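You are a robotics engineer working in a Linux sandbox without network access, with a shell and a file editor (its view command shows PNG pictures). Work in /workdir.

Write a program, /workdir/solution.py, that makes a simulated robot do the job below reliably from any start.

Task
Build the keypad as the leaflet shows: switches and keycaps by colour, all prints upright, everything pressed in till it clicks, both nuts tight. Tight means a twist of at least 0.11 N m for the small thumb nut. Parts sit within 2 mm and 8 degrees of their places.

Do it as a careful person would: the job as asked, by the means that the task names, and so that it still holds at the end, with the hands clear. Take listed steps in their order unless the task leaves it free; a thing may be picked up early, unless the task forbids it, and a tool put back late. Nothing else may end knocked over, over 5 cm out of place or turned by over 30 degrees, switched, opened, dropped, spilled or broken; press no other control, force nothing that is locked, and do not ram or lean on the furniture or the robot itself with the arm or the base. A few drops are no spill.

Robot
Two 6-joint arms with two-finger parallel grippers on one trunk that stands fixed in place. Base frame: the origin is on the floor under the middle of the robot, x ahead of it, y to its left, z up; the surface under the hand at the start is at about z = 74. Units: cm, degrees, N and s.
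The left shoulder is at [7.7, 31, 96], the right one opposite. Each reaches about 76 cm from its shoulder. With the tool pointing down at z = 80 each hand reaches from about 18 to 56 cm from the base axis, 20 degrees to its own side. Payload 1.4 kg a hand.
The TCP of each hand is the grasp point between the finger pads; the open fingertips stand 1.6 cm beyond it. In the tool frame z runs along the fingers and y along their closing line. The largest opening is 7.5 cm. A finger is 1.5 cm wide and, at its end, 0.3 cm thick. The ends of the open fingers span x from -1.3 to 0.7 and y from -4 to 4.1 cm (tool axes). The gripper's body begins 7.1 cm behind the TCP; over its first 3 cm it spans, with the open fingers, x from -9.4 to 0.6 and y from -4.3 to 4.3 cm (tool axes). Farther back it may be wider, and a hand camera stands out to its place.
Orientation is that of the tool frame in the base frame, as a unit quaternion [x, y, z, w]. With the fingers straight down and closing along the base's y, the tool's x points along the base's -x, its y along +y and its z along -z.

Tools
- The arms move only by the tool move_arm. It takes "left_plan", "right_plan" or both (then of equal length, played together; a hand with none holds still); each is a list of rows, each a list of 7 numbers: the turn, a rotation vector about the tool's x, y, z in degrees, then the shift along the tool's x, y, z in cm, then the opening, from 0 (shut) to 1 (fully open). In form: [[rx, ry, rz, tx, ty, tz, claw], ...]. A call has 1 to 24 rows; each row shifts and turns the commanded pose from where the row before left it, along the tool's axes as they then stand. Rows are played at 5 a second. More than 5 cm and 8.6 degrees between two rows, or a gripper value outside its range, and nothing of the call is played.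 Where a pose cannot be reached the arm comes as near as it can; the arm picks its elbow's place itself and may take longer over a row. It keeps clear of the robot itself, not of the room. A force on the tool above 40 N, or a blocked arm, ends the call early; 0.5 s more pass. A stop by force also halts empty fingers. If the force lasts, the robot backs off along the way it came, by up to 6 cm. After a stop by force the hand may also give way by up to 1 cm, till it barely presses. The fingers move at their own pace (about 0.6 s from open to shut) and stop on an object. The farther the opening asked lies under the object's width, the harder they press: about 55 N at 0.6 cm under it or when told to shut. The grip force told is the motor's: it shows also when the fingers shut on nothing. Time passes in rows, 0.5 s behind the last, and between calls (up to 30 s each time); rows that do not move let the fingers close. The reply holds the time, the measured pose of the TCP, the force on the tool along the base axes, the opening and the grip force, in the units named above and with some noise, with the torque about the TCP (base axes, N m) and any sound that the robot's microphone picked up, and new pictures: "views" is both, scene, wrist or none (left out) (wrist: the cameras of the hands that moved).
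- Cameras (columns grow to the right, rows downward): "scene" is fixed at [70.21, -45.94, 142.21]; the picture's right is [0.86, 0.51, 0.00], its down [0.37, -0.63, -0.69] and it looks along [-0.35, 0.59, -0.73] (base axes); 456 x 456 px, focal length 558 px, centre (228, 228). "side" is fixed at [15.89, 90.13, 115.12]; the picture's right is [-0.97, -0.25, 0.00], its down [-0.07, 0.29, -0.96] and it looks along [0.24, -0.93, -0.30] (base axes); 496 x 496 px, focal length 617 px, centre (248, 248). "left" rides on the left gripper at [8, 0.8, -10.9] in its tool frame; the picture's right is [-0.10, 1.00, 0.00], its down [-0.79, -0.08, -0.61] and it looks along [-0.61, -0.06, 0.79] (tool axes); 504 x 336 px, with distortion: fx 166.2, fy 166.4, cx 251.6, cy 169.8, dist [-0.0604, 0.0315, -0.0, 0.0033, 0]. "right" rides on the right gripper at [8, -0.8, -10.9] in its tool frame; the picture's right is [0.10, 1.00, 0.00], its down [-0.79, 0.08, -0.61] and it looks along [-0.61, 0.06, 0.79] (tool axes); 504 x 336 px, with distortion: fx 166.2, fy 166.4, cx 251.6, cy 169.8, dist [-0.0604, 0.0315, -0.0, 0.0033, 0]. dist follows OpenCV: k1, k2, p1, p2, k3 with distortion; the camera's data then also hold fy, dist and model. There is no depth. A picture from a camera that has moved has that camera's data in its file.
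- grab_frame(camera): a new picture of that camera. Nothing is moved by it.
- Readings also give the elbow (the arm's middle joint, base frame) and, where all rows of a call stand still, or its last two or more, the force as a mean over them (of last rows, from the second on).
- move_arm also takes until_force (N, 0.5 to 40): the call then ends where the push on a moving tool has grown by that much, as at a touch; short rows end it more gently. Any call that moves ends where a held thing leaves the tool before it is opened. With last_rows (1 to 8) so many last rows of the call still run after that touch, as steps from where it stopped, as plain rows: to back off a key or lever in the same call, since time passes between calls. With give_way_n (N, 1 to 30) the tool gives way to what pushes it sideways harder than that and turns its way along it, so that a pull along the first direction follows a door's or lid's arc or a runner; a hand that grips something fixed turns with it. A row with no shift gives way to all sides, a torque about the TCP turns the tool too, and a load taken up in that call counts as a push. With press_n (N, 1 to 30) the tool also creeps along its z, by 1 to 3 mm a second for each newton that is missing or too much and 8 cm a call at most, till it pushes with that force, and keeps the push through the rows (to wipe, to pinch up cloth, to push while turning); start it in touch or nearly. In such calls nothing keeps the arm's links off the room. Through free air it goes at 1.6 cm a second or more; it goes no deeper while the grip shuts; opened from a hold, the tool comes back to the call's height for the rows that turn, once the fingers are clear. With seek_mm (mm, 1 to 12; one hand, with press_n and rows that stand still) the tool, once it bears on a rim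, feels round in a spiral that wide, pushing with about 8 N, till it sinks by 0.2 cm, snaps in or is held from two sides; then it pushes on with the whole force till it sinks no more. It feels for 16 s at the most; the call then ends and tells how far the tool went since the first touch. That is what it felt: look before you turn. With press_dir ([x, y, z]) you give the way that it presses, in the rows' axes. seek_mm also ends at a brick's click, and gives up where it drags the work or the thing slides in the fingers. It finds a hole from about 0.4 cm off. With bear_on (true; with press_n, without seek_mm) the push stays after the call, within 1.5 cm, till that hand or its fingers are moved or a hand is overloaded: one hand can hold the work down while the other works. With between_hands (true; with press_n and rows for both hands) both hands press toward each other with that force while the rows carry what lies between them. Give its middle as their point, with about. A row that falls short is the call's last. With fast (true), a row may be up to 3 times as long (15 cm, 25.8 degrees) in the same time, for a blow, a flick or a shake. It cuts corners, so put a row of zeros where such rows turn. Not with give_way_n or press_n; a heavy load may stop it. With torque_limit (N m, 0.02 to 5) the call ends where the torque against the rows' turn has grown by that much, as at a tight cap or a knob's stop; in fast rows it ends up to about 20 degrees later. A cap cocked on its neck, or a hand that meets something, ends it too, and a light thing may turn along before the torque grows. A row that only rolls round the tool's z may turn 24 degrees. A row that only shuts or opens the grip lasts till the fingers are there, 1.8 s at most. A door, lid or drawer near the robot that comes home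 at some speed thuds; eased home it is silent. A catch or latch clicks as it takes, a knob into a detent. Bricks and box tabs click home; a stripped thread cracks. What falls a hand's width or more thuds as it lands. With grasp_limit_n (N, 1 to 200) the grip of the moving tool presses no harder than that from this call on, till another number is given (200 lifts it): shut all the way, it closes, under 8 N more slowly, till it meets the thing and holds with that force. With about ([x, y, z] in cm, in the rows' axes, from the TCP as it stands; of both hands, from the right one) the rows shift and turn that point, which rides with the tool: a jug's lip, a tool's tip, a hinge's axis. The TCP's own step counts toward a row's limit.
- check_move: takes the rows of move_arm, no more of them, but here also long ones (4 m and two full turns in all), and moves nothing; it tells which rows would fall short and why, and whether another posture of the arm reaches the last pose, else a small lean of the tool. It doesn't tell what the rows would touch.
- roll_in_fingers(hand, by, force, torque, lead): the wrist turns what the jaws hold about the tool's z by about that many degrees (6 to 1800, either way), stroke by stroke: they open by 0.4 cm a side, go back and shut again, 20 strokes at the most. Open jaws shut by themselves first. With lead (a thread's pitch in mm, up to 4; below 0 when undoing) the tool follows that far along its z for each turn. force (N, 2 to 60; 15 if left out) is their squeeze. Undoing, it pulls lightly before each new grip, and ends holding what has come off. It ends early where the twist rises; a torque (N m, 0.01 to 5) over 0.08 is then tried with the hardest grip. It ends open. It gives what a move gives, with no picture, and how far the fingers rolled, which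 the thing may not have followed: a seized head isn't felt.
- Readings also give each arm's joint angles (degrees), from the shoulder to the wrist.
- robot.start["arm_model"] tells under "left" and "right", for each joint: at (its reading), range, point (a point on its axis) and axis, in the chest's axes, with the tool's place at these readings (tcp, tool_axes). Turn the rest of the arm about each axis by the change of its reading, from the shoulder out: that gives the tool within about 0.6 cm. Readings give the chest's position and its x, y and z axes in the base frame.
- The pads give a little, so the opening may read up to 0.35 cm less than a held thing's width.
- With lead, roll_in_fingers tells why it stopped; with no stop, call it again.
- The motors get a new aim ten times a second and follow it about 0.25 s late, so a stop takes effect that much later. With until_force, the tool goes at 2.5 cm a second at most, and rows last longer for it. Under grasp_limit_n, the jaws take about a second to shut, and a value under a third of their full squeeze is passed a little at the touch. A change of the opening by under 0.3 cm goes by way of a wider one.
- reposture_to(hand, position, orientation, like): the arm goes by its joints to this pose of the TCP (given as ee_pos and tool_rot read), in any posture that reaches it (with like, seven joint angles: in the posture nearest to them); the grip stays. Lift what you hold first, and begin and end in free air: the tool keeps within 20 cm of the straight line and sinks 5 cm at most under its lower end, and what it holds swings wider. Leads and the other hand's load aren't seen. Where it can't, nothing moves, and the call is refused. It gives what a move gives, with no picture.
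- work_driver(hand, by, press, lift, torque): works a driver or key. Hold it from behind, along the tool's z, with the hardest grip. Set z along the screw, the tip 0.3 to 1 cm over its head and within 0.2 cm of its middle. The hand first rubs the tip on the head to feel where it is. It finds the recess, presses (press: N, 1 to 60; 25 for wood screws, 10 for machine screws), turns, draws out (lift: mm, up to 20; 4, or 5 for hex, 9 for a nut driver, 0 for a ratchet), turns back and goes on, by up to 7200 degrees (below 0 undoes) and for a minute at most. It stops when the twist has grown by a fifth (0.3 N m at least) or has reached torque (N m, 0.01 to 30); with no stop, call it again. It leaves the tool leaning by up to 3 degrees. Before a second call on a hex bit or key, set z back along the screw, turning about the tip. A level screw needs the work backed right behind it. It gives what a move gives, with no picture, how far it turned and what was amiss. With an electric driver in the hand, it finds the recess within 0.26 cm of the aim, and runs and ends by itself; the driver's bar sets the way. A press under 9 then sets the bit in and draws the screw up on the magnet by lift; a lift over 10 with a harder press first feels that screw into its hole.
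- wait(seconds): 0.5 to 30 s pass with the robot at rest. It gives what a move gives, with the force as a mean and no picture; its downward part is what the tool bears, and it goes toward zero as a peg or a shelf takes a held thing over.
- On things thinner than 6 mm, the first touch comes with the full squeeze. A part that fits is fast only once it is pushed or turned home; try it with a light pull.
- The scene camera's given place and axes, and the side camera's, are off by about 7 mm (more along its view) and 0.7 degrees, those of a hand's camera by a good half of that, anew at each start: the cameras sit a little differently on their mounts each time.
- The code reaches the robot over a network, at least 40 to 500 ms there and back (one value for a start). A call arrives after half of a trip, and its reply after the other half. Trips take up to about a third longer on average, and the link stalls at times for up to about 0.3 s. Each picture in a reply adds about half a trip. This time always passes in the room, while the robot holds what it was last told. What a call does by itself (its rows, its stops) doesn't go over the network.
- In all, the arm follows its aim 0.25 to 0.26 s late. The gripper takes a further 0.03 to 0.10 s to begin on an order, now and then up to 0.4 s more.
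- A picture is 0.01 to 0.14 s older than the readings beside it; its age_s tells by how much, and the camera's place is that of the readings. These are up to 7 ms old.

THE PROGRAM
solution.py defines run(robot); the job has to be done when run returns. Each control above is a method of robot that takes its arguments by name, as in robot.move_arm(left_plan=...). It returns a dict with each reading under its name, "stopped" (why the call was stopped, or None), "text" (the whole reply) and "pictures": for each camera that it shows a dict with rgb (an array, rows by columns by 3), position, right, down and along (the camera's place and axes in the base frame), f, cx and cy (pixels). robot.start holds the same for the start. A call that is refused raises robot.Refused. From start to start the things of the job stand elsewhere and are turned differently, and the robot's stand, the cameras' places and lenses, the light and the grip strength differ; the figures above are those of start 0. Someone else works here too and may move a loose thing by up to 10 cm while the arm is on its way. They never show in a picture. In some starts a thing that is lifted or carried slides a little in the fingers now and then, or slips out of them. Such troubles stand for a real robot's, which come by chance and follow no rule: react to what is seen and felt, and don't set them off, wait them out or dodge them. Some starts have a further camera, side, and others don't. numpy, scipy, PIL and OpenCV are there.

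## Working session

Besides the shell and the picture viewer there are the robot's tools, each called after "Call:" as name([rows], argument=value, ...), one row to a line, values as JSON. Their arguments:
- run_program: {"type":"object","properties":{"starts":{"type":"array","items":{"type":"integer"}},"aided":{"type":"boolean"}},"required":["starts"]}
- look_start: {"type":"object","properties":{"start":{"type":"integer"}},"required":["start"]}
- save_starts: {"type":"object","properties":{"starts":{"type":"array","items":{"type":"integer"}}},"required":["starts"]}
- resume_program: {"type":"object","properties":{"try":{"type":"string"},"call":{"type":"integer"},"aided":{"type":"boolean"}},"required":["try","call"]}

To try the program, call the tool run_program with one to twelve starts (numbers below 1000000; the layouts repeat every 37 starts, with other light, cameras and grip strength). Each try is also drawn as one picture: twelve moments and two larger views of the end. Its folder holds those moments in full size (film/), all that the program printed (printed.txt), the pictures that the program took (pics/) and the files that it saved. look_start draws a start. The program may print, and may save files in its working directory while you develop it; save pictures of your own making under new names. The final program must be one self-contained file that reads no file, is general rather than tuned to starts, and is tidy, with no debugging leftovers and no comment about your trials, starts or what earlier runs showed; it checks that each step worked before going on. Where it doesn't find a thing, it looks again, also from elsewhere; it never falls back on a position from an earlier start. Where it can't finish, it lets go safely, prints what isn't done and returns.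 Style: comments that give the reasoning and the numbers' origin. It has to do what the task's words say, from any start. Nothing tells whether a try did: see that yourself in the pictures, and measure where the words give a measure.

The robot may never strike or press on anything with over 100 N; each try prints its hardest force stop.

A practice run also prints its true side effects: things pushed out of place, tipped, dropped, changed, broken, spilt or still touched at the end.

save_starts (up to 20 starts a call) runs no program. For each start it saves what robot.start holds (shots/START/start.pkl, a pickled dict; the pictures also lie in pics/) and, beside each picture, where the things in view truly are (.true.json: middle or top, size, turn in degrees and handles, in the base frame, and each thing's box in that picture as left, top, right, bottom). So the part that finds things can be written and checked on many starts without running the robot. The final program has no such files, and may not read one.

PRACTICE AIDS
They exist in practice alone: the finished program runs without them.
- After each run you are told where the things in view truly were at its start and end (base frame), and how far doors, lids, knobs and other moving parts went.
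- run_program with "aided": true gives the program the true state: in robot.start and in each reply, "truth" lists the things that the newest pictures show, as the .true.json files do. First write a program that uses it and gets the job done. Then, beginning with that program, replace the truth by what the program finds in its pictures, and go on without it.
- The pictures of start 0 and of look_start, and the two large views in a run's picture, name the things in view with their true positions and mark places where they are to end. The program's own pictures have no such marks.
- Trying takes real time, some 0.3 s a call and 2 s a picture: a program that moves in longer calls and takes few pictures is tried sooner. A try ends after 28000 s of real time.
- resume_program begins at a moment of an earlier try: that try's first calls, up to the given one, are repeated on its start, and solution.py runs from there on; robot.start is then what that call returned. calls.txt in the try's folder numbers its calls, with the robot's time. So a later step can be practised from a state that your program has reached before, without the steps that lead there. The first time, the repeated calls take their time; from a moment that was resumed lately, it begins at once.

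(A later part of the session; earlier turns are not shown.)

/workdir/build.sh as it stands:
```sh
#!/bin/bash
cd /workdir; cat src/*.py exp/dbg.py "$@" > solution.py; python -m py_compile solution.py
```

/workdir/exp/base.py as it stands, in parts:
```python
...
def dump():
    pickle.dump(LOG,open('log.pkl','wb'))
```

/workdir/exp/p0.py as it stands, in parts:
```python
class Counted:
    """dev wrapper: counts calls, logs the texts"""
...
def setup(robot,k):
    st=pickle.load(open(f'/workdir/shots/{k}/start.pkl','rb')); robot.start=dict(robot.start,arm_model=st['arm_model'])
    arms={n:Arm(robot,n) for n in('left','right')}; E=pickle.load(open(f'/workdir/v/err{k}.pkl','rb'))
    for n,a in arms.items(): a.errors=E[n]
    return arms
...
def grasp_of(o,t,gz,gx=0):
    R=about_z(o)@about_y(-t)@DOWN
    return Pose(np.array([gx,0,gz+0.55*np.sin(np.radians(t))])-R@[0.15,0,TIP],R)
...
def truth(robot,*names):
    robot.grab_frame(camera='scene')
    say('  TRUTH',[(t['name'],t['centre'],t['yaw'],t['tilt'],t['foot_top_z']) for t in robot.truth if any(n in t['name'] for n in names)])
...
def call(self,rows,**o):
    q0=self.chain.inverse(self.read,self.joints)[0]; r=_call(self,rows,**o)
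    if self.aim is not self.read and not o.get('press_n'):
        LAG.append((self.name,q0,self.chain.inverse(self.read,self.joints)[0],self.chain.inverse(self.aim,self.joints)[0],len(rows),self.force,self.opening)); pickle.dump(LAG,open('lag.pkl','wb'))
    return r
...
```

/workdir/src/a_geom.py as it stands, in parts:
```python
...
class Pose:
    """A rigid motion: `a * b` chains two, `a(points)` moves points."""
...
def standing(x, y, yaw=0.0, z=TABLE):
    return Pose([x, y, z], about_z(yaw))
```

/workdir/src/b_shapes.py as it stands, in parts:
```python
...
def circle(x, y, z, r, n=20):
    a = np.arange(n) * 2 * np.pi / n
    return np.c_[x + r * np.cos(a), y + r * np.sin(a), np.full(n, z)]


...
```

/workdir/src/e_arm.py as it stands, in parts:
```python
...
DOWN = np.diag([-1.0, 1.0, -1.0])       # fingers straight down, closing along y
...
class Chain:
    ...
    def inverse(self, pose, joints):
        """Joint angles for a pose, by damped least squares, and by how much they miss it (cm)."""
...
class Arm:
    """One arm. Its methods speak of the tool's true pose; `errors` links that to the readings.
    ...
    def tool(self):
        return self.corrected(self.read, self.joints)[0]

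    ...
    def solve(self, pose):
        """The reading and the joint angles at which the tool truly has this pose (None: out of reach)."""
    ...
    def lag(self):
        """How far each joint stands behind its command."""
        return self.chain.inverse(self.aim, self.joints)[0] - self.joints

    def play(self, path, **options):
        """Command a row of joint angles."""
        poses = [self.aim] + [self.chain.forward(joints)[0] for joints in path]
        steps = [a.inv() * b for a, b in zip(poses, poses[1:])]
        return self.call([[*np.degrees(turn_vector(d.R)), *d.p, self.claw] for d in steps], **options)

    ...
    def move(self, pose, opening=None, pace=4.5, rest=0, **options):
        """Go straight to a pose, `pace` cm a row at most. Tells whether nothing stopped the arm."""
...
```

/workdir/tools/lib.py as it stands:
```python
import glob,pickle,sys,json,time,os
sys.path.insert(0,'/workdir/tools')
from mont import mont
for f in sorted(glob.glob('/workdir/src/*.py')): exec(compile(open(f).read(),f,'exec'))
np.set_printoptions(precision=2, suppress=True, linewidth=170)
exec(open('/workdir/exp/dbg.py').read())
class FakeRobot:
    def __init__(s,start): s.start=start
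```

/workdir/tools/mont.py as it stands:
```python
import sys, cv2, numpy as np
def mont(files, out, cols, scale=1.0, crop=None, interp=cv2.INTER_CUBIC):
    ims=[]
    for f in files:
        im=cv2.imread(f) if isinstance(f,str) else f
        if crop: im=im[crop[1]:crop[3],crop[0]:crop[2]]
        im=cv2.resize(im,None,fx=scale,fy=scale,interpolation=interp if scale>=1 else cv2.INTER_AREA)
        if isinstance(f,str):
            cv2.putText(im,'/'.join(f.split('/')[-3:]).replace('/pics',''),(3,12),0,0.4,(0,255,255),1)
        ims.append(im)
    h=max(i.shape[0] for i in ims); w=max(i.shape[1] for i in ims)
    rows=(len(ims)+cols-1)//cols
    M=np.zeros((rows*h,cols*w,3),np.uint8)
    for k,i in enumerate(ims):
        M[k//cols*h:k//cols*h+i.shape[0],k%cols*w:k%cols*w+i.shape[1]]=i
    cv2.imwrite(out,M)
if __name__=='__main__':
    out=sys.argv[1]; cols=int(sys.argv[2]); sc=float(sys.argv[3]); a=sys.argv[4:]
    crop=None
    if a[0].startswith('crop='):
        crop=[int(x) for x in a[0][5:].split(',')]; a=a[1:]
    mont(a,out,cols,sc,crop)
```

```bash
cd /workdir; cat tools/lagplot.py; cat > tools/an14b.py <<'E'
import pickle,numpy as np,cv2
np.set_printoptions(precision=2,suppress=True,linewidth=170)
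def panel(sets,lim=2.0,S=330):
    im=np.full((S,S,3),255,np.uint8); f=lambda x,y:(int(S/2+x/lim*S/2),int(S/2-y/lim*S/2))
    for g in np.arange(-2,2.1,0.5): cv2.line(im,f(g,-9),f(g,9),(220,220,220) if g else (0,0,0)); cv2.line(im,f(-9,g),f(9,g),(220,220,220) if g else (0,0,0))
    for x,y,c in sets:
        for a,b in zip(x,y): cv2.circle(im,f(a,b),2,c,-1)
    return im
rows=[]
for k,arm in((15,'left'),(15,'right'),(8,'left')):
    L=[l for l in pickle.load(open(f'/workdir/runs/014_start{k}/lag.pkl','rb')) if l[0]==arm and l[4]==1]
    q0,q1,aim=[np.array([l[i] for l in L]) for i in(1,2,3)]
    rows.append(np.hstack([panel([((aim-q0)[:,j],(q1-q0)[:,j],(200,0,0))]) for j in range(6)]))
cv2.imwrite('/workdir/v/a.png',np.vstack(rows))
E
python tools/an14b.py
```

```text
exec(open('/workdir/tools/lib.py').read())
im=np.full((4*210,6*210,3),255,np.uint8)
for ri,(run,pi) in enumerate([(r,p) for r in('011_start15','011_start8') for p in(0,1)]):
    O=[o for o in pickle.load(open(f'runs/{run}/out.pkl','rb')) if o[0]==pi]; q0=O[0][2]
    st=pickle.load(open('shots/15/start.pkl','rb')); a=Arm(FakeRobot(st),'right'); J=a.chain.forward(q0)[1]
    print(run,pi,q0,'wait',[(o[3]-o[2]).round(2).tolist() for o in O[:4:3]])
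    S=np.array([(o[2]-q0,o[3]-q0) for o in O if o[1]=='stair'])
    for j in range(6):
        o=np.array([j*210+105,ri*210+105]); cv2.line(im,tuple(o+[-100,100]),tuple(o+[100,-100]),(200,200,200)); cv2.rectangle(im,tuple(o-50),tuple(o+50),(220,220,220))
        pts=(o+S[:,:,j]*[50,-50]).astype(np.int32); cv2.polylines(im,[pts],False,(255,0,0))
        for p in pts: cv2.circle(im,tuple(p),1,(0,0,255),-1)
    for name in('d1','d2','d0'):
        E=np.array([o[3]-o[2] for o in O if o[1]==name]); print('  ',name,'mean',E.mean(0),'sd',E.std(0),'tcp mean',(E@J.T).mean(0)[3:],'sd',(E@J.T).std(0)[3:])
cv2.imwrite('v/a.png',im)
```

View /workdir/v/a.png

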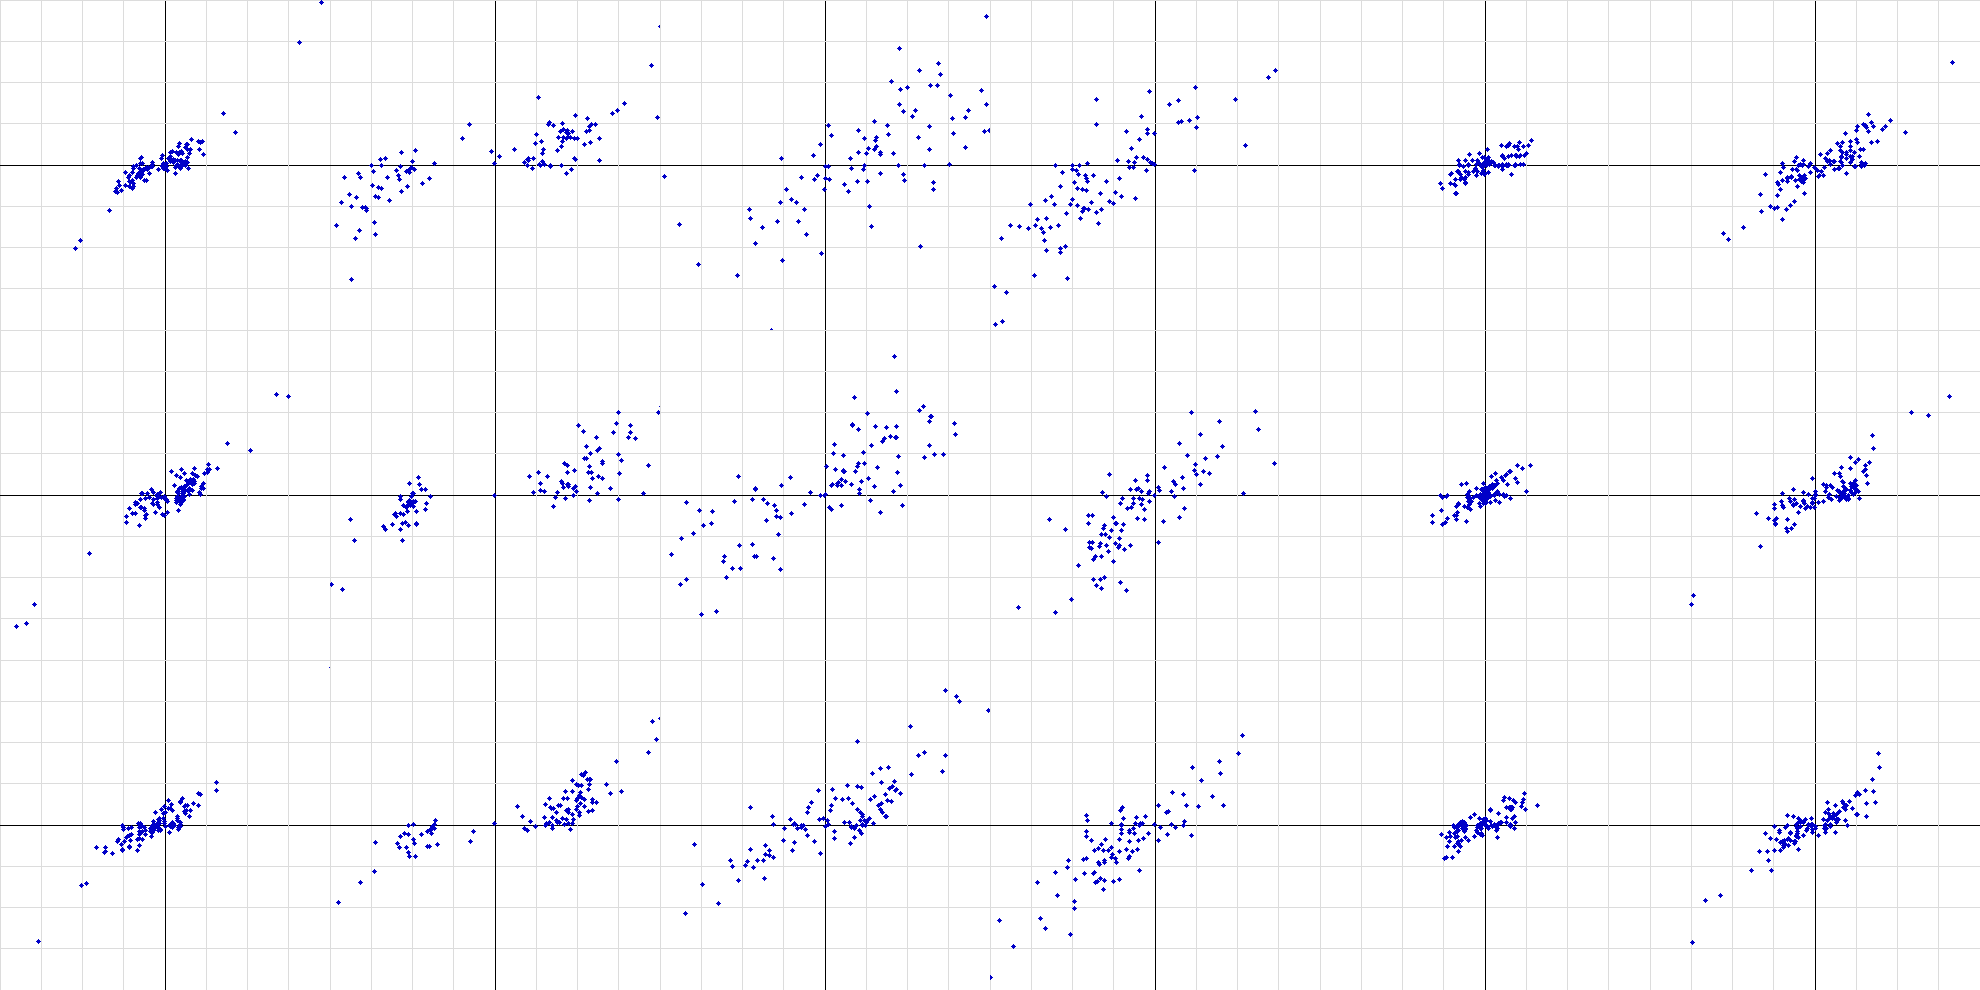

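```bash
cd /workdir; cat > exp/p6.py <<'E'
def run(robot):
    robot=Counted(robot); k=15 if abs(robot.truth[0]['centre'][0]-41)<0.2 else 8
    arms=setup(robot,k); OUT=[]; a=arms['left' if k==15 else 'right']
    T=standing(38,a.side*8,-90*a.side,84)*grasp_of(0,0,0)
    a.move(T,opening=0); q=a.chain.inverse(a.aim,a.joints)[0]
    def rec(tag): OUT.append((tag,a.chain.inverse(a.aim,a.joints)[0],a.joints.copy(),a.force,np.array(a.reply[a.name+'_torque']),a.reply['time_s'],a.read.p))
    def centre():
        c=np.array([0,-0.3,0,0,0,0]); a.play([a.joints+c]); rec('centre'); return a.chain.inverse(a.aim,a.joints)[0]
    rec('arrive')
    for i in range(5): a.call([[0]*7]); rec('zero')
    for i in range(8): a.call([[0,0,0,1e-4,0,0,0]]); rec('tiny')
    for i in range(4): a.call([[0,0,0,1e-4,0,0,0]]*6); rec('tiny6')
    q=centre()
    for i in range(8): a.call([[0,0,0,1e-4,0,0,0]]); rec('tiny')
    for j,st in((4,0.1),(3,0.1),(0,0.1),(1,0.2)):
        q=centre()
        for i in list(range(1,11))+list(range(9,-4,-1)):
            a.play([q+np.eye(6)[j]*st*i]); rec(f'ramp{j}')
    pickle.dump(OUT,open('out.pkl','wb'))
E
./build.sh exp/p0.py exp/p6.py
```

```text
(no output)
```

Call:
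run_program(starts=[15,8], aided=true)

```text
start 15: the program ran to its end; ended at 114 s after 123 calls; force stops 0; side effects: none; picture: runs/015_start15/film.png
truly, at the start (base frame, cm): keypad base middle [41.0, -2.2, 75.7], turned -90.0 degrees; keypad circuit board middle [27.7, 7.4, 76.2], turned -81.0 degrees; switch plate middle [29.3, -12.7, 75.4], turned -96.0 degrees; small thumb nut middle [56.5, 7.9, 74.5], turned -74.0 degrees; black knob middle [23.9, 18.9, 74.7], turned -78.0 degrees; small thumb nut middle [48.0, -16.8, 74.5], turned 115.0 degrees; black knob middle [54.5, -23.8, 74.7], turned -69.0 degrees; blue display module middle [56.1, -8.4, 74.6], turned 72.0 degrees; purple controller module middle [53.5, 2.7, 74.8], turned -84.0 degrees; blue key switch middle [52.5, 15.1, 74.8], turned -92.0 degrees; blue keycap middle [51.5, -5.8, 74.5], turned -174.0 degrees; green key switch middle [37.5, 11.6, 74.8], turned -26.0 degrees; green keycap middle [54.1, -13.8, 74.5], turned -106.0 degrees; yellow key switch middle [51.5, 19.4, 74.8], turned -38.0 degrees; yellow keycap middle [38.0, -14.3, 74.5], turned 73.0 degrees; orange key switch middle [47.5, -2.3, 74.8], turned -116.0 degrees
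truly, at the end (base frame, cm): keypad base middle [41.0, -2.2, 75.7], turned -90.0 degrees; keypad circuit board middle [27.7, 7.4, 76.2], turned -81.0 degrees; switch plate middle [29.3, -12.7, 75.4], turned -96.0 degrees; small thumb nut middle [56.5, 7.9, 74.5], turned -74.0 degrees; black knob middle [23.9, 18.9, 74.7], turned -78.0 degrees; small thumb nut middle [48.0, -16.8, 74.5], turned 115.0 degrees; black knob middle [54.5, -23.8, 74.7], turned -69.0 degrees; blue display module middle [56.1, -8.4, 74.6], turned 72.0 degrees; purple controller module middle [53.5, 2.7, 74.8], turned -84.0 degrees; blue key switch middle [52.5, 15.1, 74.8], turned -92.0 degrees; blue keycap middle [51.5, -5.8, 74.5], turned -174.0 degrees; green key switch middle [37.5, 11.6, 74.8], turned -26.0 degrees; green keycap middle [54.1, -13.8, 74.5], turned -106.0 degrees; yellow key switch middle [51.5, 19.4, 74.8], turned -38.0 degrees; yellow keycap middle [38.0, -14.3, 74.5], turned 73.0 degrees; orange key switch middle [47.5, -2.3, 74.8], turned -116.0 degrees

start 8: the program ran to its end; ended at 100 s after 123 calls; force stops 0; side effects: none; picture: runs/015_start8/film.png
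truly, at the start (base frame, cm): keypad base middle [42.0, 6.9, 75.7], turned -85.0 degrees; keypad circuit board middle [29.0, 18.3, 76.2], turned -90.0 degrees; switch plate middle [28.3, -7.0, 75.4], turned -86.0 degrees; small thumb nut middle [56.5, 24.2, 74.5], turned 45.0 degrees; black knob middle [23.0, 16.6, 74.7], turned 112.0 degrees; small thumb nut middle [58.2, -17.0, 74.5], turned 173.0 degrees; black knob middle [52.9, 11.1, 74.7], turned 81.0 degrees; blue display module middle [30.6, 6.1, 74.6], turned 69.0 degrees; purple controller module middle [53.7, 2.8, 74.8], turned -1.0 degrees; blue key switch middle [52.4, 26.1, 74.8], turned -102.0 degrees; blue keycap middle [50.2, -2.1, 74.5], turned 27.0 degrees; green key switch middle [34.8, 15.2, 74.8], turned -172.0 degrees; green keycap middle [48.8, 4.7, 74.5], turned -84.0 degrees; yellow key switch middle [48.2, 23.5, 74.8], turned -68.0 degrees; yellow keycap middle [35.3, 3.1, 74.5], turned -105.0 degrees; orange key switch middle [36.6, 19.3, 74.8], turned -139.0 degrees
truly, at the end (base frame, cm): keypad base middle [42.0, 6.9, 75.7], turned -85.0 degrees; keypad circuit board middle [29.0, 18.3, 76.2], turned -90.0 degrees; switch plate middle [28.3, -7.0, 75.4], turned -86.0 degrees; small thumb nut middle [56.5, 24.2, 74.5], turned 45.0 degrees; black knob middle [23.0, 16.6, 74.7], turned 112.0 degrees; small thumb nut middle [58.2, -17.0, 74.5], turned 173.0 degrees; black knob middle [52.9, 11.1, 74.7], turned 81.0 degrees; blue display module middle [30.6, 6.1, 74.6], turned 69.0 degrees; purple controller module middle [53.7, 2.8, 74.8], turned -1.0 degrees; blue key switch middle [52.4, 26.1, 74.8], turned -102.0 degrees; blue keycap middle [50.2, -2.1, 74.5], turned 27.0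 degrees; green key switch middle [34.8, 15.2, 74.8], turned -172.0 degrees; green keycap middle [48.8, 4.7, 74.5], turned -84.0 degrees; yellow key switch middle [48.2, 23.5, 74.8], turned -68.0 degrees; yellow keycap middle [35.3, 3.1, 74.5], turned -105.0 degrees; orange key switch middle [36.6, 19.3, 74.8], turned -139.0 degrees
```

```bash
cd /workdir; cat > tools/an15.py <<'E'
import pickle,numpy as np,sys
np.set_printoptions(precision=2,suppress=True,linewidth=170,floatmode='fixed',sign=' ')
O=pickle.load(open(f'/workdir/runs/015_start15/out.pkl','rb')); q0=O[0][2]; print(q0)
for i,o in enumerate(O):
    if i<75: print(f'{o[0]:7}',o[1]-q0,o[2]-q0,o[6]-O[0][6],o[3])
E
python tools/an15.py
```

```text
[ 39.65  36.31  83.64  60.38  90.15 -51.81]
arrive  [ 0.05  0.69  0.29 -0.51 -0.03 -0.26] [ 0.00  0.00  0.00  0.00  0.00  0.00] [ 0.00  0.00  0.00] [ 0.50 -0.10  0.30]
zero    [ 0.05  0.69  0.29 -0.51 -0.03 -0.26] [-0.01  0.10 -0.13  0.14  0.01 -0.01] [ 0.00  0.01 -0.01] [ 0.10  0.20 -0.20]
zero    [ 0.05  0.69  0.29 -0.51 -0.03 -0.26] [ 0.00  0.08 -0.10  0.13  0.01  0.00] [-0.01  0.01 -0.01] [-0.30 -0.50  0.00]
zero    [ 0.05  0.69  0.29 -0.51 -0.03 -0.26] [ 0.00  0.09 -0.09  0.11  0.01  0.00] [-0.01  0.01 -0.02] [-1.10  0.70 -0.40]
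zero    [ 0.05  0.69  0.29 -0.51 -0.03 -0.26] [ 0.01  0.07 -0.06  0.10  0.01  0.01] [-0.02  0.01 -0.02] [ 0.70  0.20 -0.10]
zero    [ 0.05  0.69  0.29 -0.51 -0.03 -0.26] [ 0.01  0.08 -0.05  0.08  0.01  0.01] [-0.02  0.01 -0.03] [-0.40 -0.20  0.20]
tiny    [ 0.05  0.69  0.29 -0.51 -0.03 -0.26] [ 0.01  0.08 -0.05  0.08  0.01  0.01] [-0.02  0.01 -0.03] [ 0.60 -0.30 -0.10]
tiny    [ 0.05  0.69  0.29 -0.51 -0.03 -0.26] [ 0.03  0.04  0.02  0.05  0.01 -0.13] [-0.03  0.01 -0.03] [ 0.40  1.00  0.30]
tiny    [ 0.05  0.69  0.29 -0.51 -0.03 -0.26] [ 0.03  0.05  0.03  0.03  0.01 -0.13] [-0.03  0.01 -0.04] [-0.10 -1.00  0.80]
tiny    [ 0.05  0.69  0.29 -0.51 -0.03 -0.26] [ 0.04  0.03  0.06  0.02  0.01 -0.12] [-0.04  0.01 -0.04] [-0.20  0.40  0.30]
tiny    [ 0.05  0.69  0.29 -0.51 -0.03 -0.26] [ 0.03  0.02  0.09 -0.00  0.01 -0.13] [-0.04  0.02 -0.05] [ 0.30  0.00  0.20]
tiny    [ 0.05  0.69  0.29 -0.51 -0.03 -0.26] [ 0.03  0.02  0.09 -0.00  0.01 -0.13] [-0.04  0.02 -0.05] [-0.10  0.60  0.80]
tiny    [ 0.05  0.69  0.29 -0.51 -0.03 -0.26] [ 0.03  0.03  0.11 -0.02  0.01 -0.13] [-0.04  0.02 -0.06] [-0.40  0.70  0.00]
tiny    [ 0.05  0.69  0.29 -0.51 -0.03 -0.26] [ 0.03  0.03  0.11 -0.02  0.01 -0.13] [-0.04  0.02 -0.06] [ 0.40  0.80 -0.10]
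tiny6   [ 0.05  0.69  0.29 -0.51 -0.03 -0.26] [ 0.04  0.02  0.15 -0.05  0.01 -0.12] [-0.05  0.02 -0.07] [ 0.20 -0.10  0.50]
tiny6   [ 0.05  0.69  0.29 -0.51 -0.03 -0.26] [ 0.04  0.03  0.16 -0.07  0.01 -0.12] [-0.05  0.02 -0.08] [-0.30 -0.20  0.20]
tiny6   [ 0.05  0.69  0.30 -0.51 -0.03 -0.26] [ 0.05  0.13  0.04  0.06  0.02 -0.11] [-0.06  0.02 -0.09] [-0.40 -0.20  0.20]
tiny6   [ 0.05  0.69  0.30 -0.51 -0.03 -0.26] [ 0.06  0.11  0.08  0.03  0.02 -0.10] [-0.07  0.02 -0.10] [ 0.10 -0.30  0.00]
centre  [ 0.06 -0.19  0.08  0.04  0.03 -0.10] [ 0.01 -0.01  0.19  0.17  0.04  0.01] [-0.13  0.11 -0.05] [-0.20  0.60  0.30]
tiny    [ 0.06 -0.18  0.07  0.04  0.03 -0.10] [ 0.01  0.03  0.11  0.32  0.05  0.01] [-0.15  0.13 -0.04] [-0.80 -0.30 -0.20]
tiny    [ 0.06 -0.18  0.07  0.04  0.03 -0.10] [ 0.02  0.06  0.06  0.34  0.05  0.02] [-0.14  0.12 -0.04] [-0.30  1.20 -1.10]
tiny    [ 0.06 -0.19  0.08  0.04  0.02 -0.10] [ 0.01 -0.05  0.22  0.17  0.04  0.01] [-0.14  0.12 -0.04] [-1.10  1.00  0.30]
tiny    [ 0.06 -0.19  0.08  0.04  0.02 -0.10] [ 0.01 -0.05  0.22  0.17  0.04  0.01] [-0.14  0.12 -0.04] [-1.10  0.50 -0.30]
tiny    [ 0.06 -0.19  0.08  0.04  0.03 -0.10] [ 0.02 -0.04  0.19  0.20  0.04  0.02] [-0.14  0.11 -0.03] [-0.70 -0.30 -0.10]
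tiny    [ 0.06 -0.19  0.08  0.04  0.03 -0.10] [ 0.02 -0.04  0.19  0.20  0.04  0.02] [-0.14  0.11 -0.03] [-0.60  0.90 -1.10]
tiny    [ 0.06 -0.19  0.08  0.04  0.02 -0.10] [ 0.01 -0.03  0.16  0.21  0.04  0.01] [-0.13  0.11 -0.03] [-0.40  1.00 -1.00]
tiny    [ 0.06 -0.19  0.08  0.04  0.02 -0.10] [ 0.01 -0.03  0.15  0.23  0.04  0.01] [-0.13  0.11 -0.02] [-0.30 -0.30  0.00]
centre  [ 0.01 -0.33  0.15  0.23  0.04  0.01] [-0.02 -0.00  0.09  0.37  0.05 -0.02] [-0.14  0.15 -0.01] [ 0.60 -0.10  0.20]
ramp4   [ 0.01 -0.33  0.14  0.24  0.14  0.01] [-0.04  0.05 -0.11  0.52  0.05 -0.04] [-0.10  0.14  0.04] [-0.50  1.50  0.00]
ramp4   [ 0.01 -0.33  0.14  0.23  0.24  0.01] [-0.07 -0.02 -0.04  0.40  0.04 -0.07] [-0.07  0.14  0.05] [-1.20  1.30 -1.00]
ramp4   [ 0.01 -0.33  0.14  0.23  0.33  0.01] [-0.07 -0.02 -0.05  0.42  0.04 -0.07] [-0.07  0.14  0.06] [ 0.40  0.90  0.10]
ramp4   [ 0.01 -0.33  0.14  0.23  0.43  0.01] [-0.14 -0.05  0.03  0.36  0.04 -0.14] [-0.05  0.19  0.04] [ 0.30  0.30  0.10]
ramp4   [ 0.01 -0.33  0.15  0.23  0.54  0.01] [-0.04 -0.01  0.09  0.23  0.38 -0.04] [-0.02  0.20  0.01] [ 0.70  0.00  0.90]
ramp4   [ 0.01 -0.33  0.15  0.23  0.64  0.01] [-0.03 -0.03  0.12  0.22  0.38 -0.03] [-0.03  0.20  0.01] [ 0.20 -1.10  0.10]
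ramp4   [ 0.01 -0.33  0.15  0.23  0.74  0.01] [ 0.00 -0.07  0.18  0.20  0.38  0.00] [-0.06  0.19  0.01] [ 0.40 -0.10 -0.40]
ramp4   [ 0.01 -0.33  0.15  0.23  0.83  0.01] [-0.06 -0.06  0.16  0.20  0.38 -0.05] [-0.03  0.22  0.01] [-1.40 -0.10 -0.40]
ramp4   [ 0.01 -0.33  0.15  0.23  0.93  0.01] [-0.06 -0.06  0.16  0.20  0.38 -0.05] [-0.03  0.22  0.01] [-0.30 -0.10 -0.50]
ramp4   [ 0.01 -0.33  0.15  0.23  1.04  0.01] [-0.02 -0.05  0.12  0.22  0.61 -0.02] [ 0.01  0.24  0.04] [ 1.00 -0.40  0.90]
ramp4   [ 0.01 -0.33  0.15  0.23  0.94  0.01] [-0.07 -0.04  0.09  0.23  0.61  0.02] [ 0.03  0.26  0.04] [-0.50 -0.70 -0.70]
ramp4   [ 0.01 -0.33  0.15  0.23  0.84  0.01] [-0.07 -0.04  0.09  0.23  0.61  0.02] [ 0.03  0.26  0.04] [ 0.10 -0.10  0.10]
ramp4   [ 0.01 -0.33  0.14  0.24  0.73  0.01] [-0.15  0.05 -0.07  0.65  0.53 -0.15] [-0.02  0.36  0.06] [-1.60  1.40  0.80]
ramp4   [ 0.01 -0.33  0.14  0.23  0.64  0.01] [-0.07 -0.02  0.02  0.51  0.63 -0.06] [-0.02  0.32  0.07] [-0.30  1.10 -0.40]
ramp4   [ 0.01 -0.33  0.14  0.24  0.54  0.01] [ 0.03  0.01 -0.10  0.60  0.63  0.04] [-0.05  0.25  0.10] [-0.10  0.70  0.30]
ramp4   [ 0.01 -0.33  0.14  0.24  0.44  0.01] [ 0.08 -0.02 -0.05  0.58  0.63 -0.08] [-0.07  0.23  0.10] [-0.30 -0.50  0.40]
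ramp4   [ 0.01 -0.33  0.14  0.23  0.34  0.01] [ 0.09  0.14 -0.11  0.37  0.50 -0.07] [-0.03  0.14  0.00] [-1.60  0.90  0.10]
ramp4   [ 0.01 -0.33  0.14  0.23  0.24  0.01] [ 0.11  0.09 -0.08  0.39  0.50 -0.05] [-0.05  0.14  0.02] [-0.40 -0.10 -0.20]
ramp4   [ 0.01 -0.33  0.14  0.23  0.14  0.01] [ 0.05  0.05 -0.01  0.27  0.38 -0.11] [-0.03  0.13  0.01] [-0.70  0.90 -0.50]
ramp4   [ 0.01 -0.33  0.14  0.23  0.04  0.01] [-0.05  0.04 -0.02  0.32  0.04 -0.05] [-0.07  0.12  0.00] [-0.10  1.40  0.70]
ramp4   [ 0.01 -0.33  0.15  0.23 -0.06  0.01] [ 0.03 -0.06  0.12  0.16  0.14 -0.13] [-0.07  0.09  0.01] [ 1.00 -1.00  0.30]
ramp4   [ 0.01 -0.33  0.14  0.23 -0.16  0.01] [ 0.02 -0.05  0.01  0.38  0.04 -0.14] [-0.11  0.10  0.05] [ 0.00 -0.20  0.00]
ramp4   [ 0.01 -0.33  0.15  0.23 -0.26  0.01] [ 0.11 -0.14  0.23  0.13  0.14 -0.05] [-0.13  0.07  0.02] [ 0.90 -0.50  0.00]
centre  [ 0.11 -0.44  0.23  0.13  0.14 -0.05] [ 0.13 -0.07  0.07  0.31  0.26 -0.03] [-0.12  0.09  0.05] [ 2.00 -1.50  1.20]
ramp3   [ 0.11 -0.44  0.22  0.23  0.14 -0.05] [ 0.11 -0.10  0.17  0.25  0.26 -0.05] [-0.13  0.11  0.03] [ 0.80  0.30  0.50]
ramp3   [ 0.11 -0.44  0.23  0.33  0.14 -0.05] [ 0.06 -0.10  0.18  0.25  0.26  0.06] [-0.12  0.14  0.03] [ 1.30 -0.30  0.30]
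ramp3   [ 0.11 -0.44  0.23  0.43  0.14 -0.05] [ 0.03 -0.05  0.32  0.51  0.20  0.03] [-0.27  0.27 -0.05] [ 0.40  0.60  0.20]
ramp3   [ 0.11 -0.44  0.23  0.53  0.14 -0.05] [ 0.02 -0.12  0.38  0.41  0.19  0.02] [-0.25  0.26 -0.03] [-0.10 -1.10  0.80]
ramp3   [ 0.11 -0.44  0.23  0.63  0.14 -0.05] [ 0.03 -0.11  0.36  0.42  0.19  0.03] [-0.25  0.25 -0.03] [ 0.90  0.00 -0.50]
ramp3   [ 0.11 -0.44  0.23  0.73  0.14 -0.05] [ 0.06 -0.13  0.39  0.41  0.19  0.06] [-0.27  0.24 -0.03] [ 0.00 -0.40  0.50]
ramp3   [ 0.11 -0.44  0.22  0.84  0.14 -0.05] [ 0.02  0.07  0.08  1.09  0.13  0.02] [-0.38  0.35 -0.01] [-0.60  0.50  0.40]
ramp3   [ 0.11 -0.44  0.23  0.93  0.14 -0.05] [ 0.01 -0.12  0.34  0.80  0.11  0.01] [-0.37  0.34  0.00] [-0.30  0.00 -0.60]
ramp3   [ 0.11 -0.44  0.23  1.03  0.14 -0.05] [ 0.06 -0.12  0.34  0.80  0.11 -0.10] [-0.38  0.31  0.00] [ 1.00  0.50  0.10]
ramp3   [ 0.11 -0.44  0.23  1.13  0.14 -0.05] [ 0.02 -0.08  0.27  0.83  0.11  0.02] [-0.36  0.32  0.00] [ 0.80 -0.50  0.60]
ramp3   [ 0.11 -0.44  0.23  1.03  0.14 -0.05] [-0.01 -0.09  0.29  0.82  0.11 -0.01] [-0.35  0.34  0.00] [ 0.00  0.50  0.10]
ramp3   [ 0.11 -0.44  0.23  0.93  0.14 -0.05] [-0.01 -0.09  0.29  0.82  0.11 -0.01] [-0.35  0.34  0.00] [-0.10 -0.40 -0.20]
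ramp3   [ 0.11 -0.44  0.23  0.83  0.14 -0.05] [-0.01 -0.09  0.29  0.82  0.11 -0.01] [-0.35  0.34  0.00] [ 0.60  0.00 -0.40]
ramp3   [ 0.11 -0.44  0.23  0.73  0.14 -0.05] [-0.01 -0.09  0.29  0.82  0.11 -0.01] [-0.35  0.34  0.00] [ 0.60 -0.80  0.20]
ramp3   [ 0.11 -0.44  0.22  0.64  0.14 -0.05] [ 0.08 -0.06  0.24  0.84  0.11 -0.08] [-0.37  0.28  0.00] [ 0.20  0.70  0.30]
ramp3   [ 0.11 -0.44  0.22  0.54  0.14 -0.05] [ 0.02 -0.05  0.21  0.87  0.11  0.03] [-0.35  0.31  0.01] [-0.70  1.10 -0.30]
ramp3   [ 0.11 -0.44  0.23  0.43  0.14 -0.05] [ 0.07 -0.03  0.18  0.86  0.22  0.07] [-0.34  0.30  0.01] [-0.30  0.50 -0.20]
ramp3   [ 0.11 -0.44  0.23  0.33  0.14 -0.05] [ 0.08 -0.01  0.16  0.87  0.22  0.08] [-0.34  0.29  0.01] [-0.70  0.40 -0.20]
ramp3   [ 0.11 -0.44  0.23  0.23  0.14 -0.05] [ 0.06 -0.11  0.30  0.25  0.16 -0.10] [-0.18  0.16 -0.02] [ 0.70 -0.10 -0.40]
ramp3   [ 0.11 -0.44  0.22  0.13  0.14 -0.05] [ 0.02 -0.10  0.29  0.26  0.16  0.03] [-0.17  0.18 -0.02] [ 0.10 -0.30  0.50]
ramp3   [ 0.11 -0.44  0.22  0.04  0.14 -0.05] [ 0.08 -0.12  0.29  0.27  0.16 -0.08] [-0.19  0.15 -0.01] [-0.70 -0.50  1.10]
ramp3   [ 0.11 -0.44  0.22 -0.06  0.14 -0.05] [ 0.08 -0.12  0.29  0.27  0.16 -0.08] [-0.19  0.15 -0.01] [ 0.20 -0.40 -0.10]
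ramp3   [ 0.11 -0.44  0.22 -0.16  0.14 -0.05] [ 0.13 -0.14 -0.01  0.02  0.22 -0.03] [ 0.01 -0.04  0.11] [ 1.70 -1.00 -0.10]
```

```bash
cd /workdir
cat > tools/t2.py <<'E'
exec(open('/workdir/tools/lib.py').read())
st=pickle.load(open('shots/15/start.pkl','rb')); a=Arm(FakeRobot(st),'left')
print(a.chain.low,a.chain.high,a.chain.points,a.chain.axes,a.chain.tool.p,a.chain.zero)
t=time.time()
for d in range(20,56,3):
    print(d,a.solve(Pose([7.7+d,31,78],DOWN))[1])
print((time.time()-t)/12)
for k in range(37):
    T=json.load(open(glob.glob(f'shots/{k}/pics/*scene*.true.json')[0])); T=T if isinstance(T,list) else T.get('things',T)
    g=lambda n:[t for t in T if t['name']==n][0]
    try: print(k,*[(g(n)['centre'][:2],g(n)['yaw'],g(n)['tilt'],g(n)['foot_top_z'][0]) for n in('keypad base','keypad circuit board','switch plate')])
    except Exception as e: print(k,e)
E
python tools/t2.py
```

```text
[-148.  -88.    2.  -88.    2. -118.] [173. 118. 175.  88. 178. 118.] [[  5.99  29.99  91.92]
 [  7.65  28.88  96.01]
 [ 15.26  23.83 120.78]
 [ 36.27   9.88 120.15]
 [ 39.57   7.68 112.76]
 [ 36.3    9.88 109.22]] [[ 0.    0.   -1.  ]
 [ 0.55  0.83  0.  ]
 [ 0.55  0.83  0.  ]
 [ 0.55  0.83  0.  ]
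 [ 0.83 -0.55  0.  ]
 [-0.01 -0.    1.  ]] [31.96  9.93 96.1 ] [33.6  20.24 84.96 74.69 90.35 33.65]
20 [ -2.21  17.15 136.21  26.65  90.    -2.21]
23 [ -1.98  22.08 128.67  29.25  90.    -1.98]
26 [ -1.8   26.97 120.76  32.28  90.    -1.8 ]
29 [ -1.64  31.91 112.38  35.71  90.    -1.64]
32 [ -1.51  37.01 103.42  39.58  90.    -1.51]
35 [-1.4  42.4  93.65 43.95 90.   -1.4 ]
38 [-1.31 48.27 82.76 48.98 90.   -1.31]
41 [-1.22 54.95 70.06 54.99 90.   -1.22]
44 [-1.15 63.3  53.86 62.84 90.   -1.15]
47 [-1.08 79.02 22.5  78.48 90.   -1.09]
50 None
53 None
0.003664414087931315
0 ([35.6, 3.5], -77.0, 0, 74.0) ([23.5, 17.3], 78.0, 0, 75.2) ([23.2, -5.3], -102.0, 0, 75.2)
1 ([46.0, 2.8], -90.0, 0, 74.0) ([30.7, 16.8], -95.0, 0, 75.2) ([36.2, -10.7], -77.0, 4, 74.4)
2 ([35.3, 6.0], -90.0, 0, 74.0) ([19.6, 17.1], -89.0, 0, 75.2) ([43.7, 16.3], -94.0, 0, 74.0)
3 ([36.0, -7.2], -90.0, 0, 74.0) ([22.5, -8.4], 77.0, 0, 75.2) ([34.5, -22.6], -166.0, 6, 74.0)
4 ([41.6, 3.8], -87.0, 0, 74.0) ([57.4, 1.6], 87.0, 6, 74.0) ([24.7, -10.6], -91.0, 4, 74.5)
5 ([52.1, 9.0], -91.0, 0, 74.0) ([38.9, 16.5], -77.0, 0, 75.2) ([40.9, -8.5], -178.0, 12, 74.4)
6 ([46.5, -8.2], -93.0, 0, 74.0) ([30.4, 3.8], -82.0, 0, 75.2) ([57.0, -14.8], -102.0, 0, 74.0)
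7 ([52.2, 10.1], 176.0, 0, 74.0) ([30.9, 19.0], -66.0, 0, 75.2) ([53.1, -8.6], 141.0, 8, 74.0)
8 ([42.0, 6.9], -85.0, 0, 74.0) ([29.0, 18.3], -90.0, 0, 75.2) ([28.3, -7.0], -86.0, 0, 75.2)
9 ([46.0, 7.8], -90.0, 0, 74.0) ([32.4, 16.5], 92.0, 4, 74.5) ([44.3, -9.6], 153.0, 8, 74.0)
10 ([47.1, 8.7], -90.0, 0, 74.0) ([30.1, 22.9], -88.0, 8, 74.0) ([32.3, -4.0], -89.0, 0, 75.2)
11 ([38.3, 9.2], -74.0, 0, 74.0) ([26.3, 10.7], 102.0, 16, 74.0) ([30.0, -11.3], -7.0, 14, 74.0)
12 ([45.1, -6.7], 178.0, 0, 74.0) ([27.5, 6.9], -80.0, 0, 75.2) ([24.4, -11.8], 91.0, 18, 74.0)
13 ([33.6, 9.6], -98.0, 0, 74.0) ([20.5, 20.4], -103.0, 0, 75.2) ([33.4, -6.9], -10.0, 0, 75.1)
14 ([38.8, -8.9], -92.0, 0, 74.0) ([37.1, -24.2], 176.0, 0, 75.1) ([22.7, 1.4], -106.0, 5, 74.5)
15 ([41.0, -2.2], -90.0, 0, 74.0) ([27.7, 7.4], -81.0, 0, 75.2) ([29.3, -12.7], -96.0, 0, 75.2)
16 ([37.2, 12.2], -87.0, 0, 74.0) ([23.1, 25.8], -91.0, 0, 75.2) ([24.2, -2.1], 88.0, 3, 74.5)
17 ([39.8, 8.7], -102.0, 0, 74.0) ([28.6, 14.8], -90.0, 0, 75.2) ([50.8, -9.3], 173.0, 0, 74.0)
18 ([46.0, 2.8], -90.0, 0, 74.0) ([33.0, 12.2], -98.0, 0, 75.2) ([38.1, -12.3], -179.0, 9, 74.4)
19 ([48.7, -2.7], 82.0, 0, 74.0) ([26.8, 12.7], -96.0, 19, 74.0) ([35.1, -18.5], -3.0, 1, 75.1)
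20 ([36.0, -7.2], -90.0, 0, 74.0) ([46.6, -15.1], 71.0, 6, 74.0) ([26.2, -25.5], -162.0, 3, 74.9)
21 ([36.0, 2.8], -90.0, 0, 74.0) ([51.0, 3.5], -79.0, 7, 74.0) ([29.9, -15.4], -6.0, 1, 75.1)
22 ([36.0, 12.8], -90.0, 0, 74.0) ([19.6, 23.8], 103.0, 18, 74.0) ([25.2, -1.2], -105.0, 6, 74.0)
23 ([46.0, 7.8], -90.0, 0, 74.0) ([34.0, 18.3], -90.0, 0, 75.2) ([55.1, -6.2], 89.0, 0, 75.1)
24 ([36.0, -2.2], -90.0, 0, 74.0) ([20.6, -0.4], 117.0, 4, 74.5) ([42.9, -18.1], 170.0, 8, 74.0)
25 ([36.5, 9.3], -89.0, 0, 74.0) ([29.1, -8.2], 176.0, 10, 74.4) ([50.7, 20.1], -102.0, 15, 74.0)
26 ([41.0, 7.8], -90.0, 0, 74.0) ([30.5, 15.5], 97.0, 16, 74.0) ([27.8, -4.5], -118.0, 0, 75.2)
27 ([46.0, 7.8], -90.0, 0, 74.0) ([32.3, 17.8], -114.0, 0, 75.2) ([32.4, -3.8], -84.0, 0, 75.2)
28 ([41.4, 4.3], -87.0, 0, 74.0) ([24.7, 1.8], -118.0, 4, 74.5) ([33.4, -15.6], -20.0, 2, 74.9)
29 ([43.6, -1.3], -77.0, 0, 74.0) ([30.7, 10.7], -95.0, 0, 75.2) ([32.3, -11.8], 97.0, 0, 75.2)
30 ([49.1, -7.5], -86.0, 0, 74.0) ([31.1, 1.1], 94.0, 0, 75.2) ([37.6, -26.9], 5.0, 7, 74.0)
31 ([42.4, 10.2], -90.0, 0, 74.0) ([23.8, 16.1], 126.0, 0, 75.2) ([39.5, -9.1], -158.0, 1, 75.1)
32 ([46.1, 3.4], -90.0, 0, 74.0) ([31.6, 10.9], -73.0, 0, 75.2) ([32.1, -14.4], 69.0, 0, 75.2)
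33 ([41.0, 2.8], -90.0, 0, 74.0) ([29.4, 20.2], 18.0, 0, 75.1) ([39.8, -14.0], 29.0, 1, 75.1)
34 ([44.8, -1.2], 105.0, 0, 74.0) ([57.0, 1.2], -86.0, 0, 74.0) ([32.4, -12.1], -85.0, 0, 75.2)
35 ([44.1, 3.7], -94.0, 0, 74.0) ([31.7, 14.8], -78.0, 0, 75.2) ([43.4, -10.4], -179.0, 5, 74.0)
36 ([35.8, 11.8], -90.0, 0, 74.0) ([22.5, 25.8], -97.0, 0, 75.2) ([40.7, -4.9], -174.0, 14, 74.0)
```

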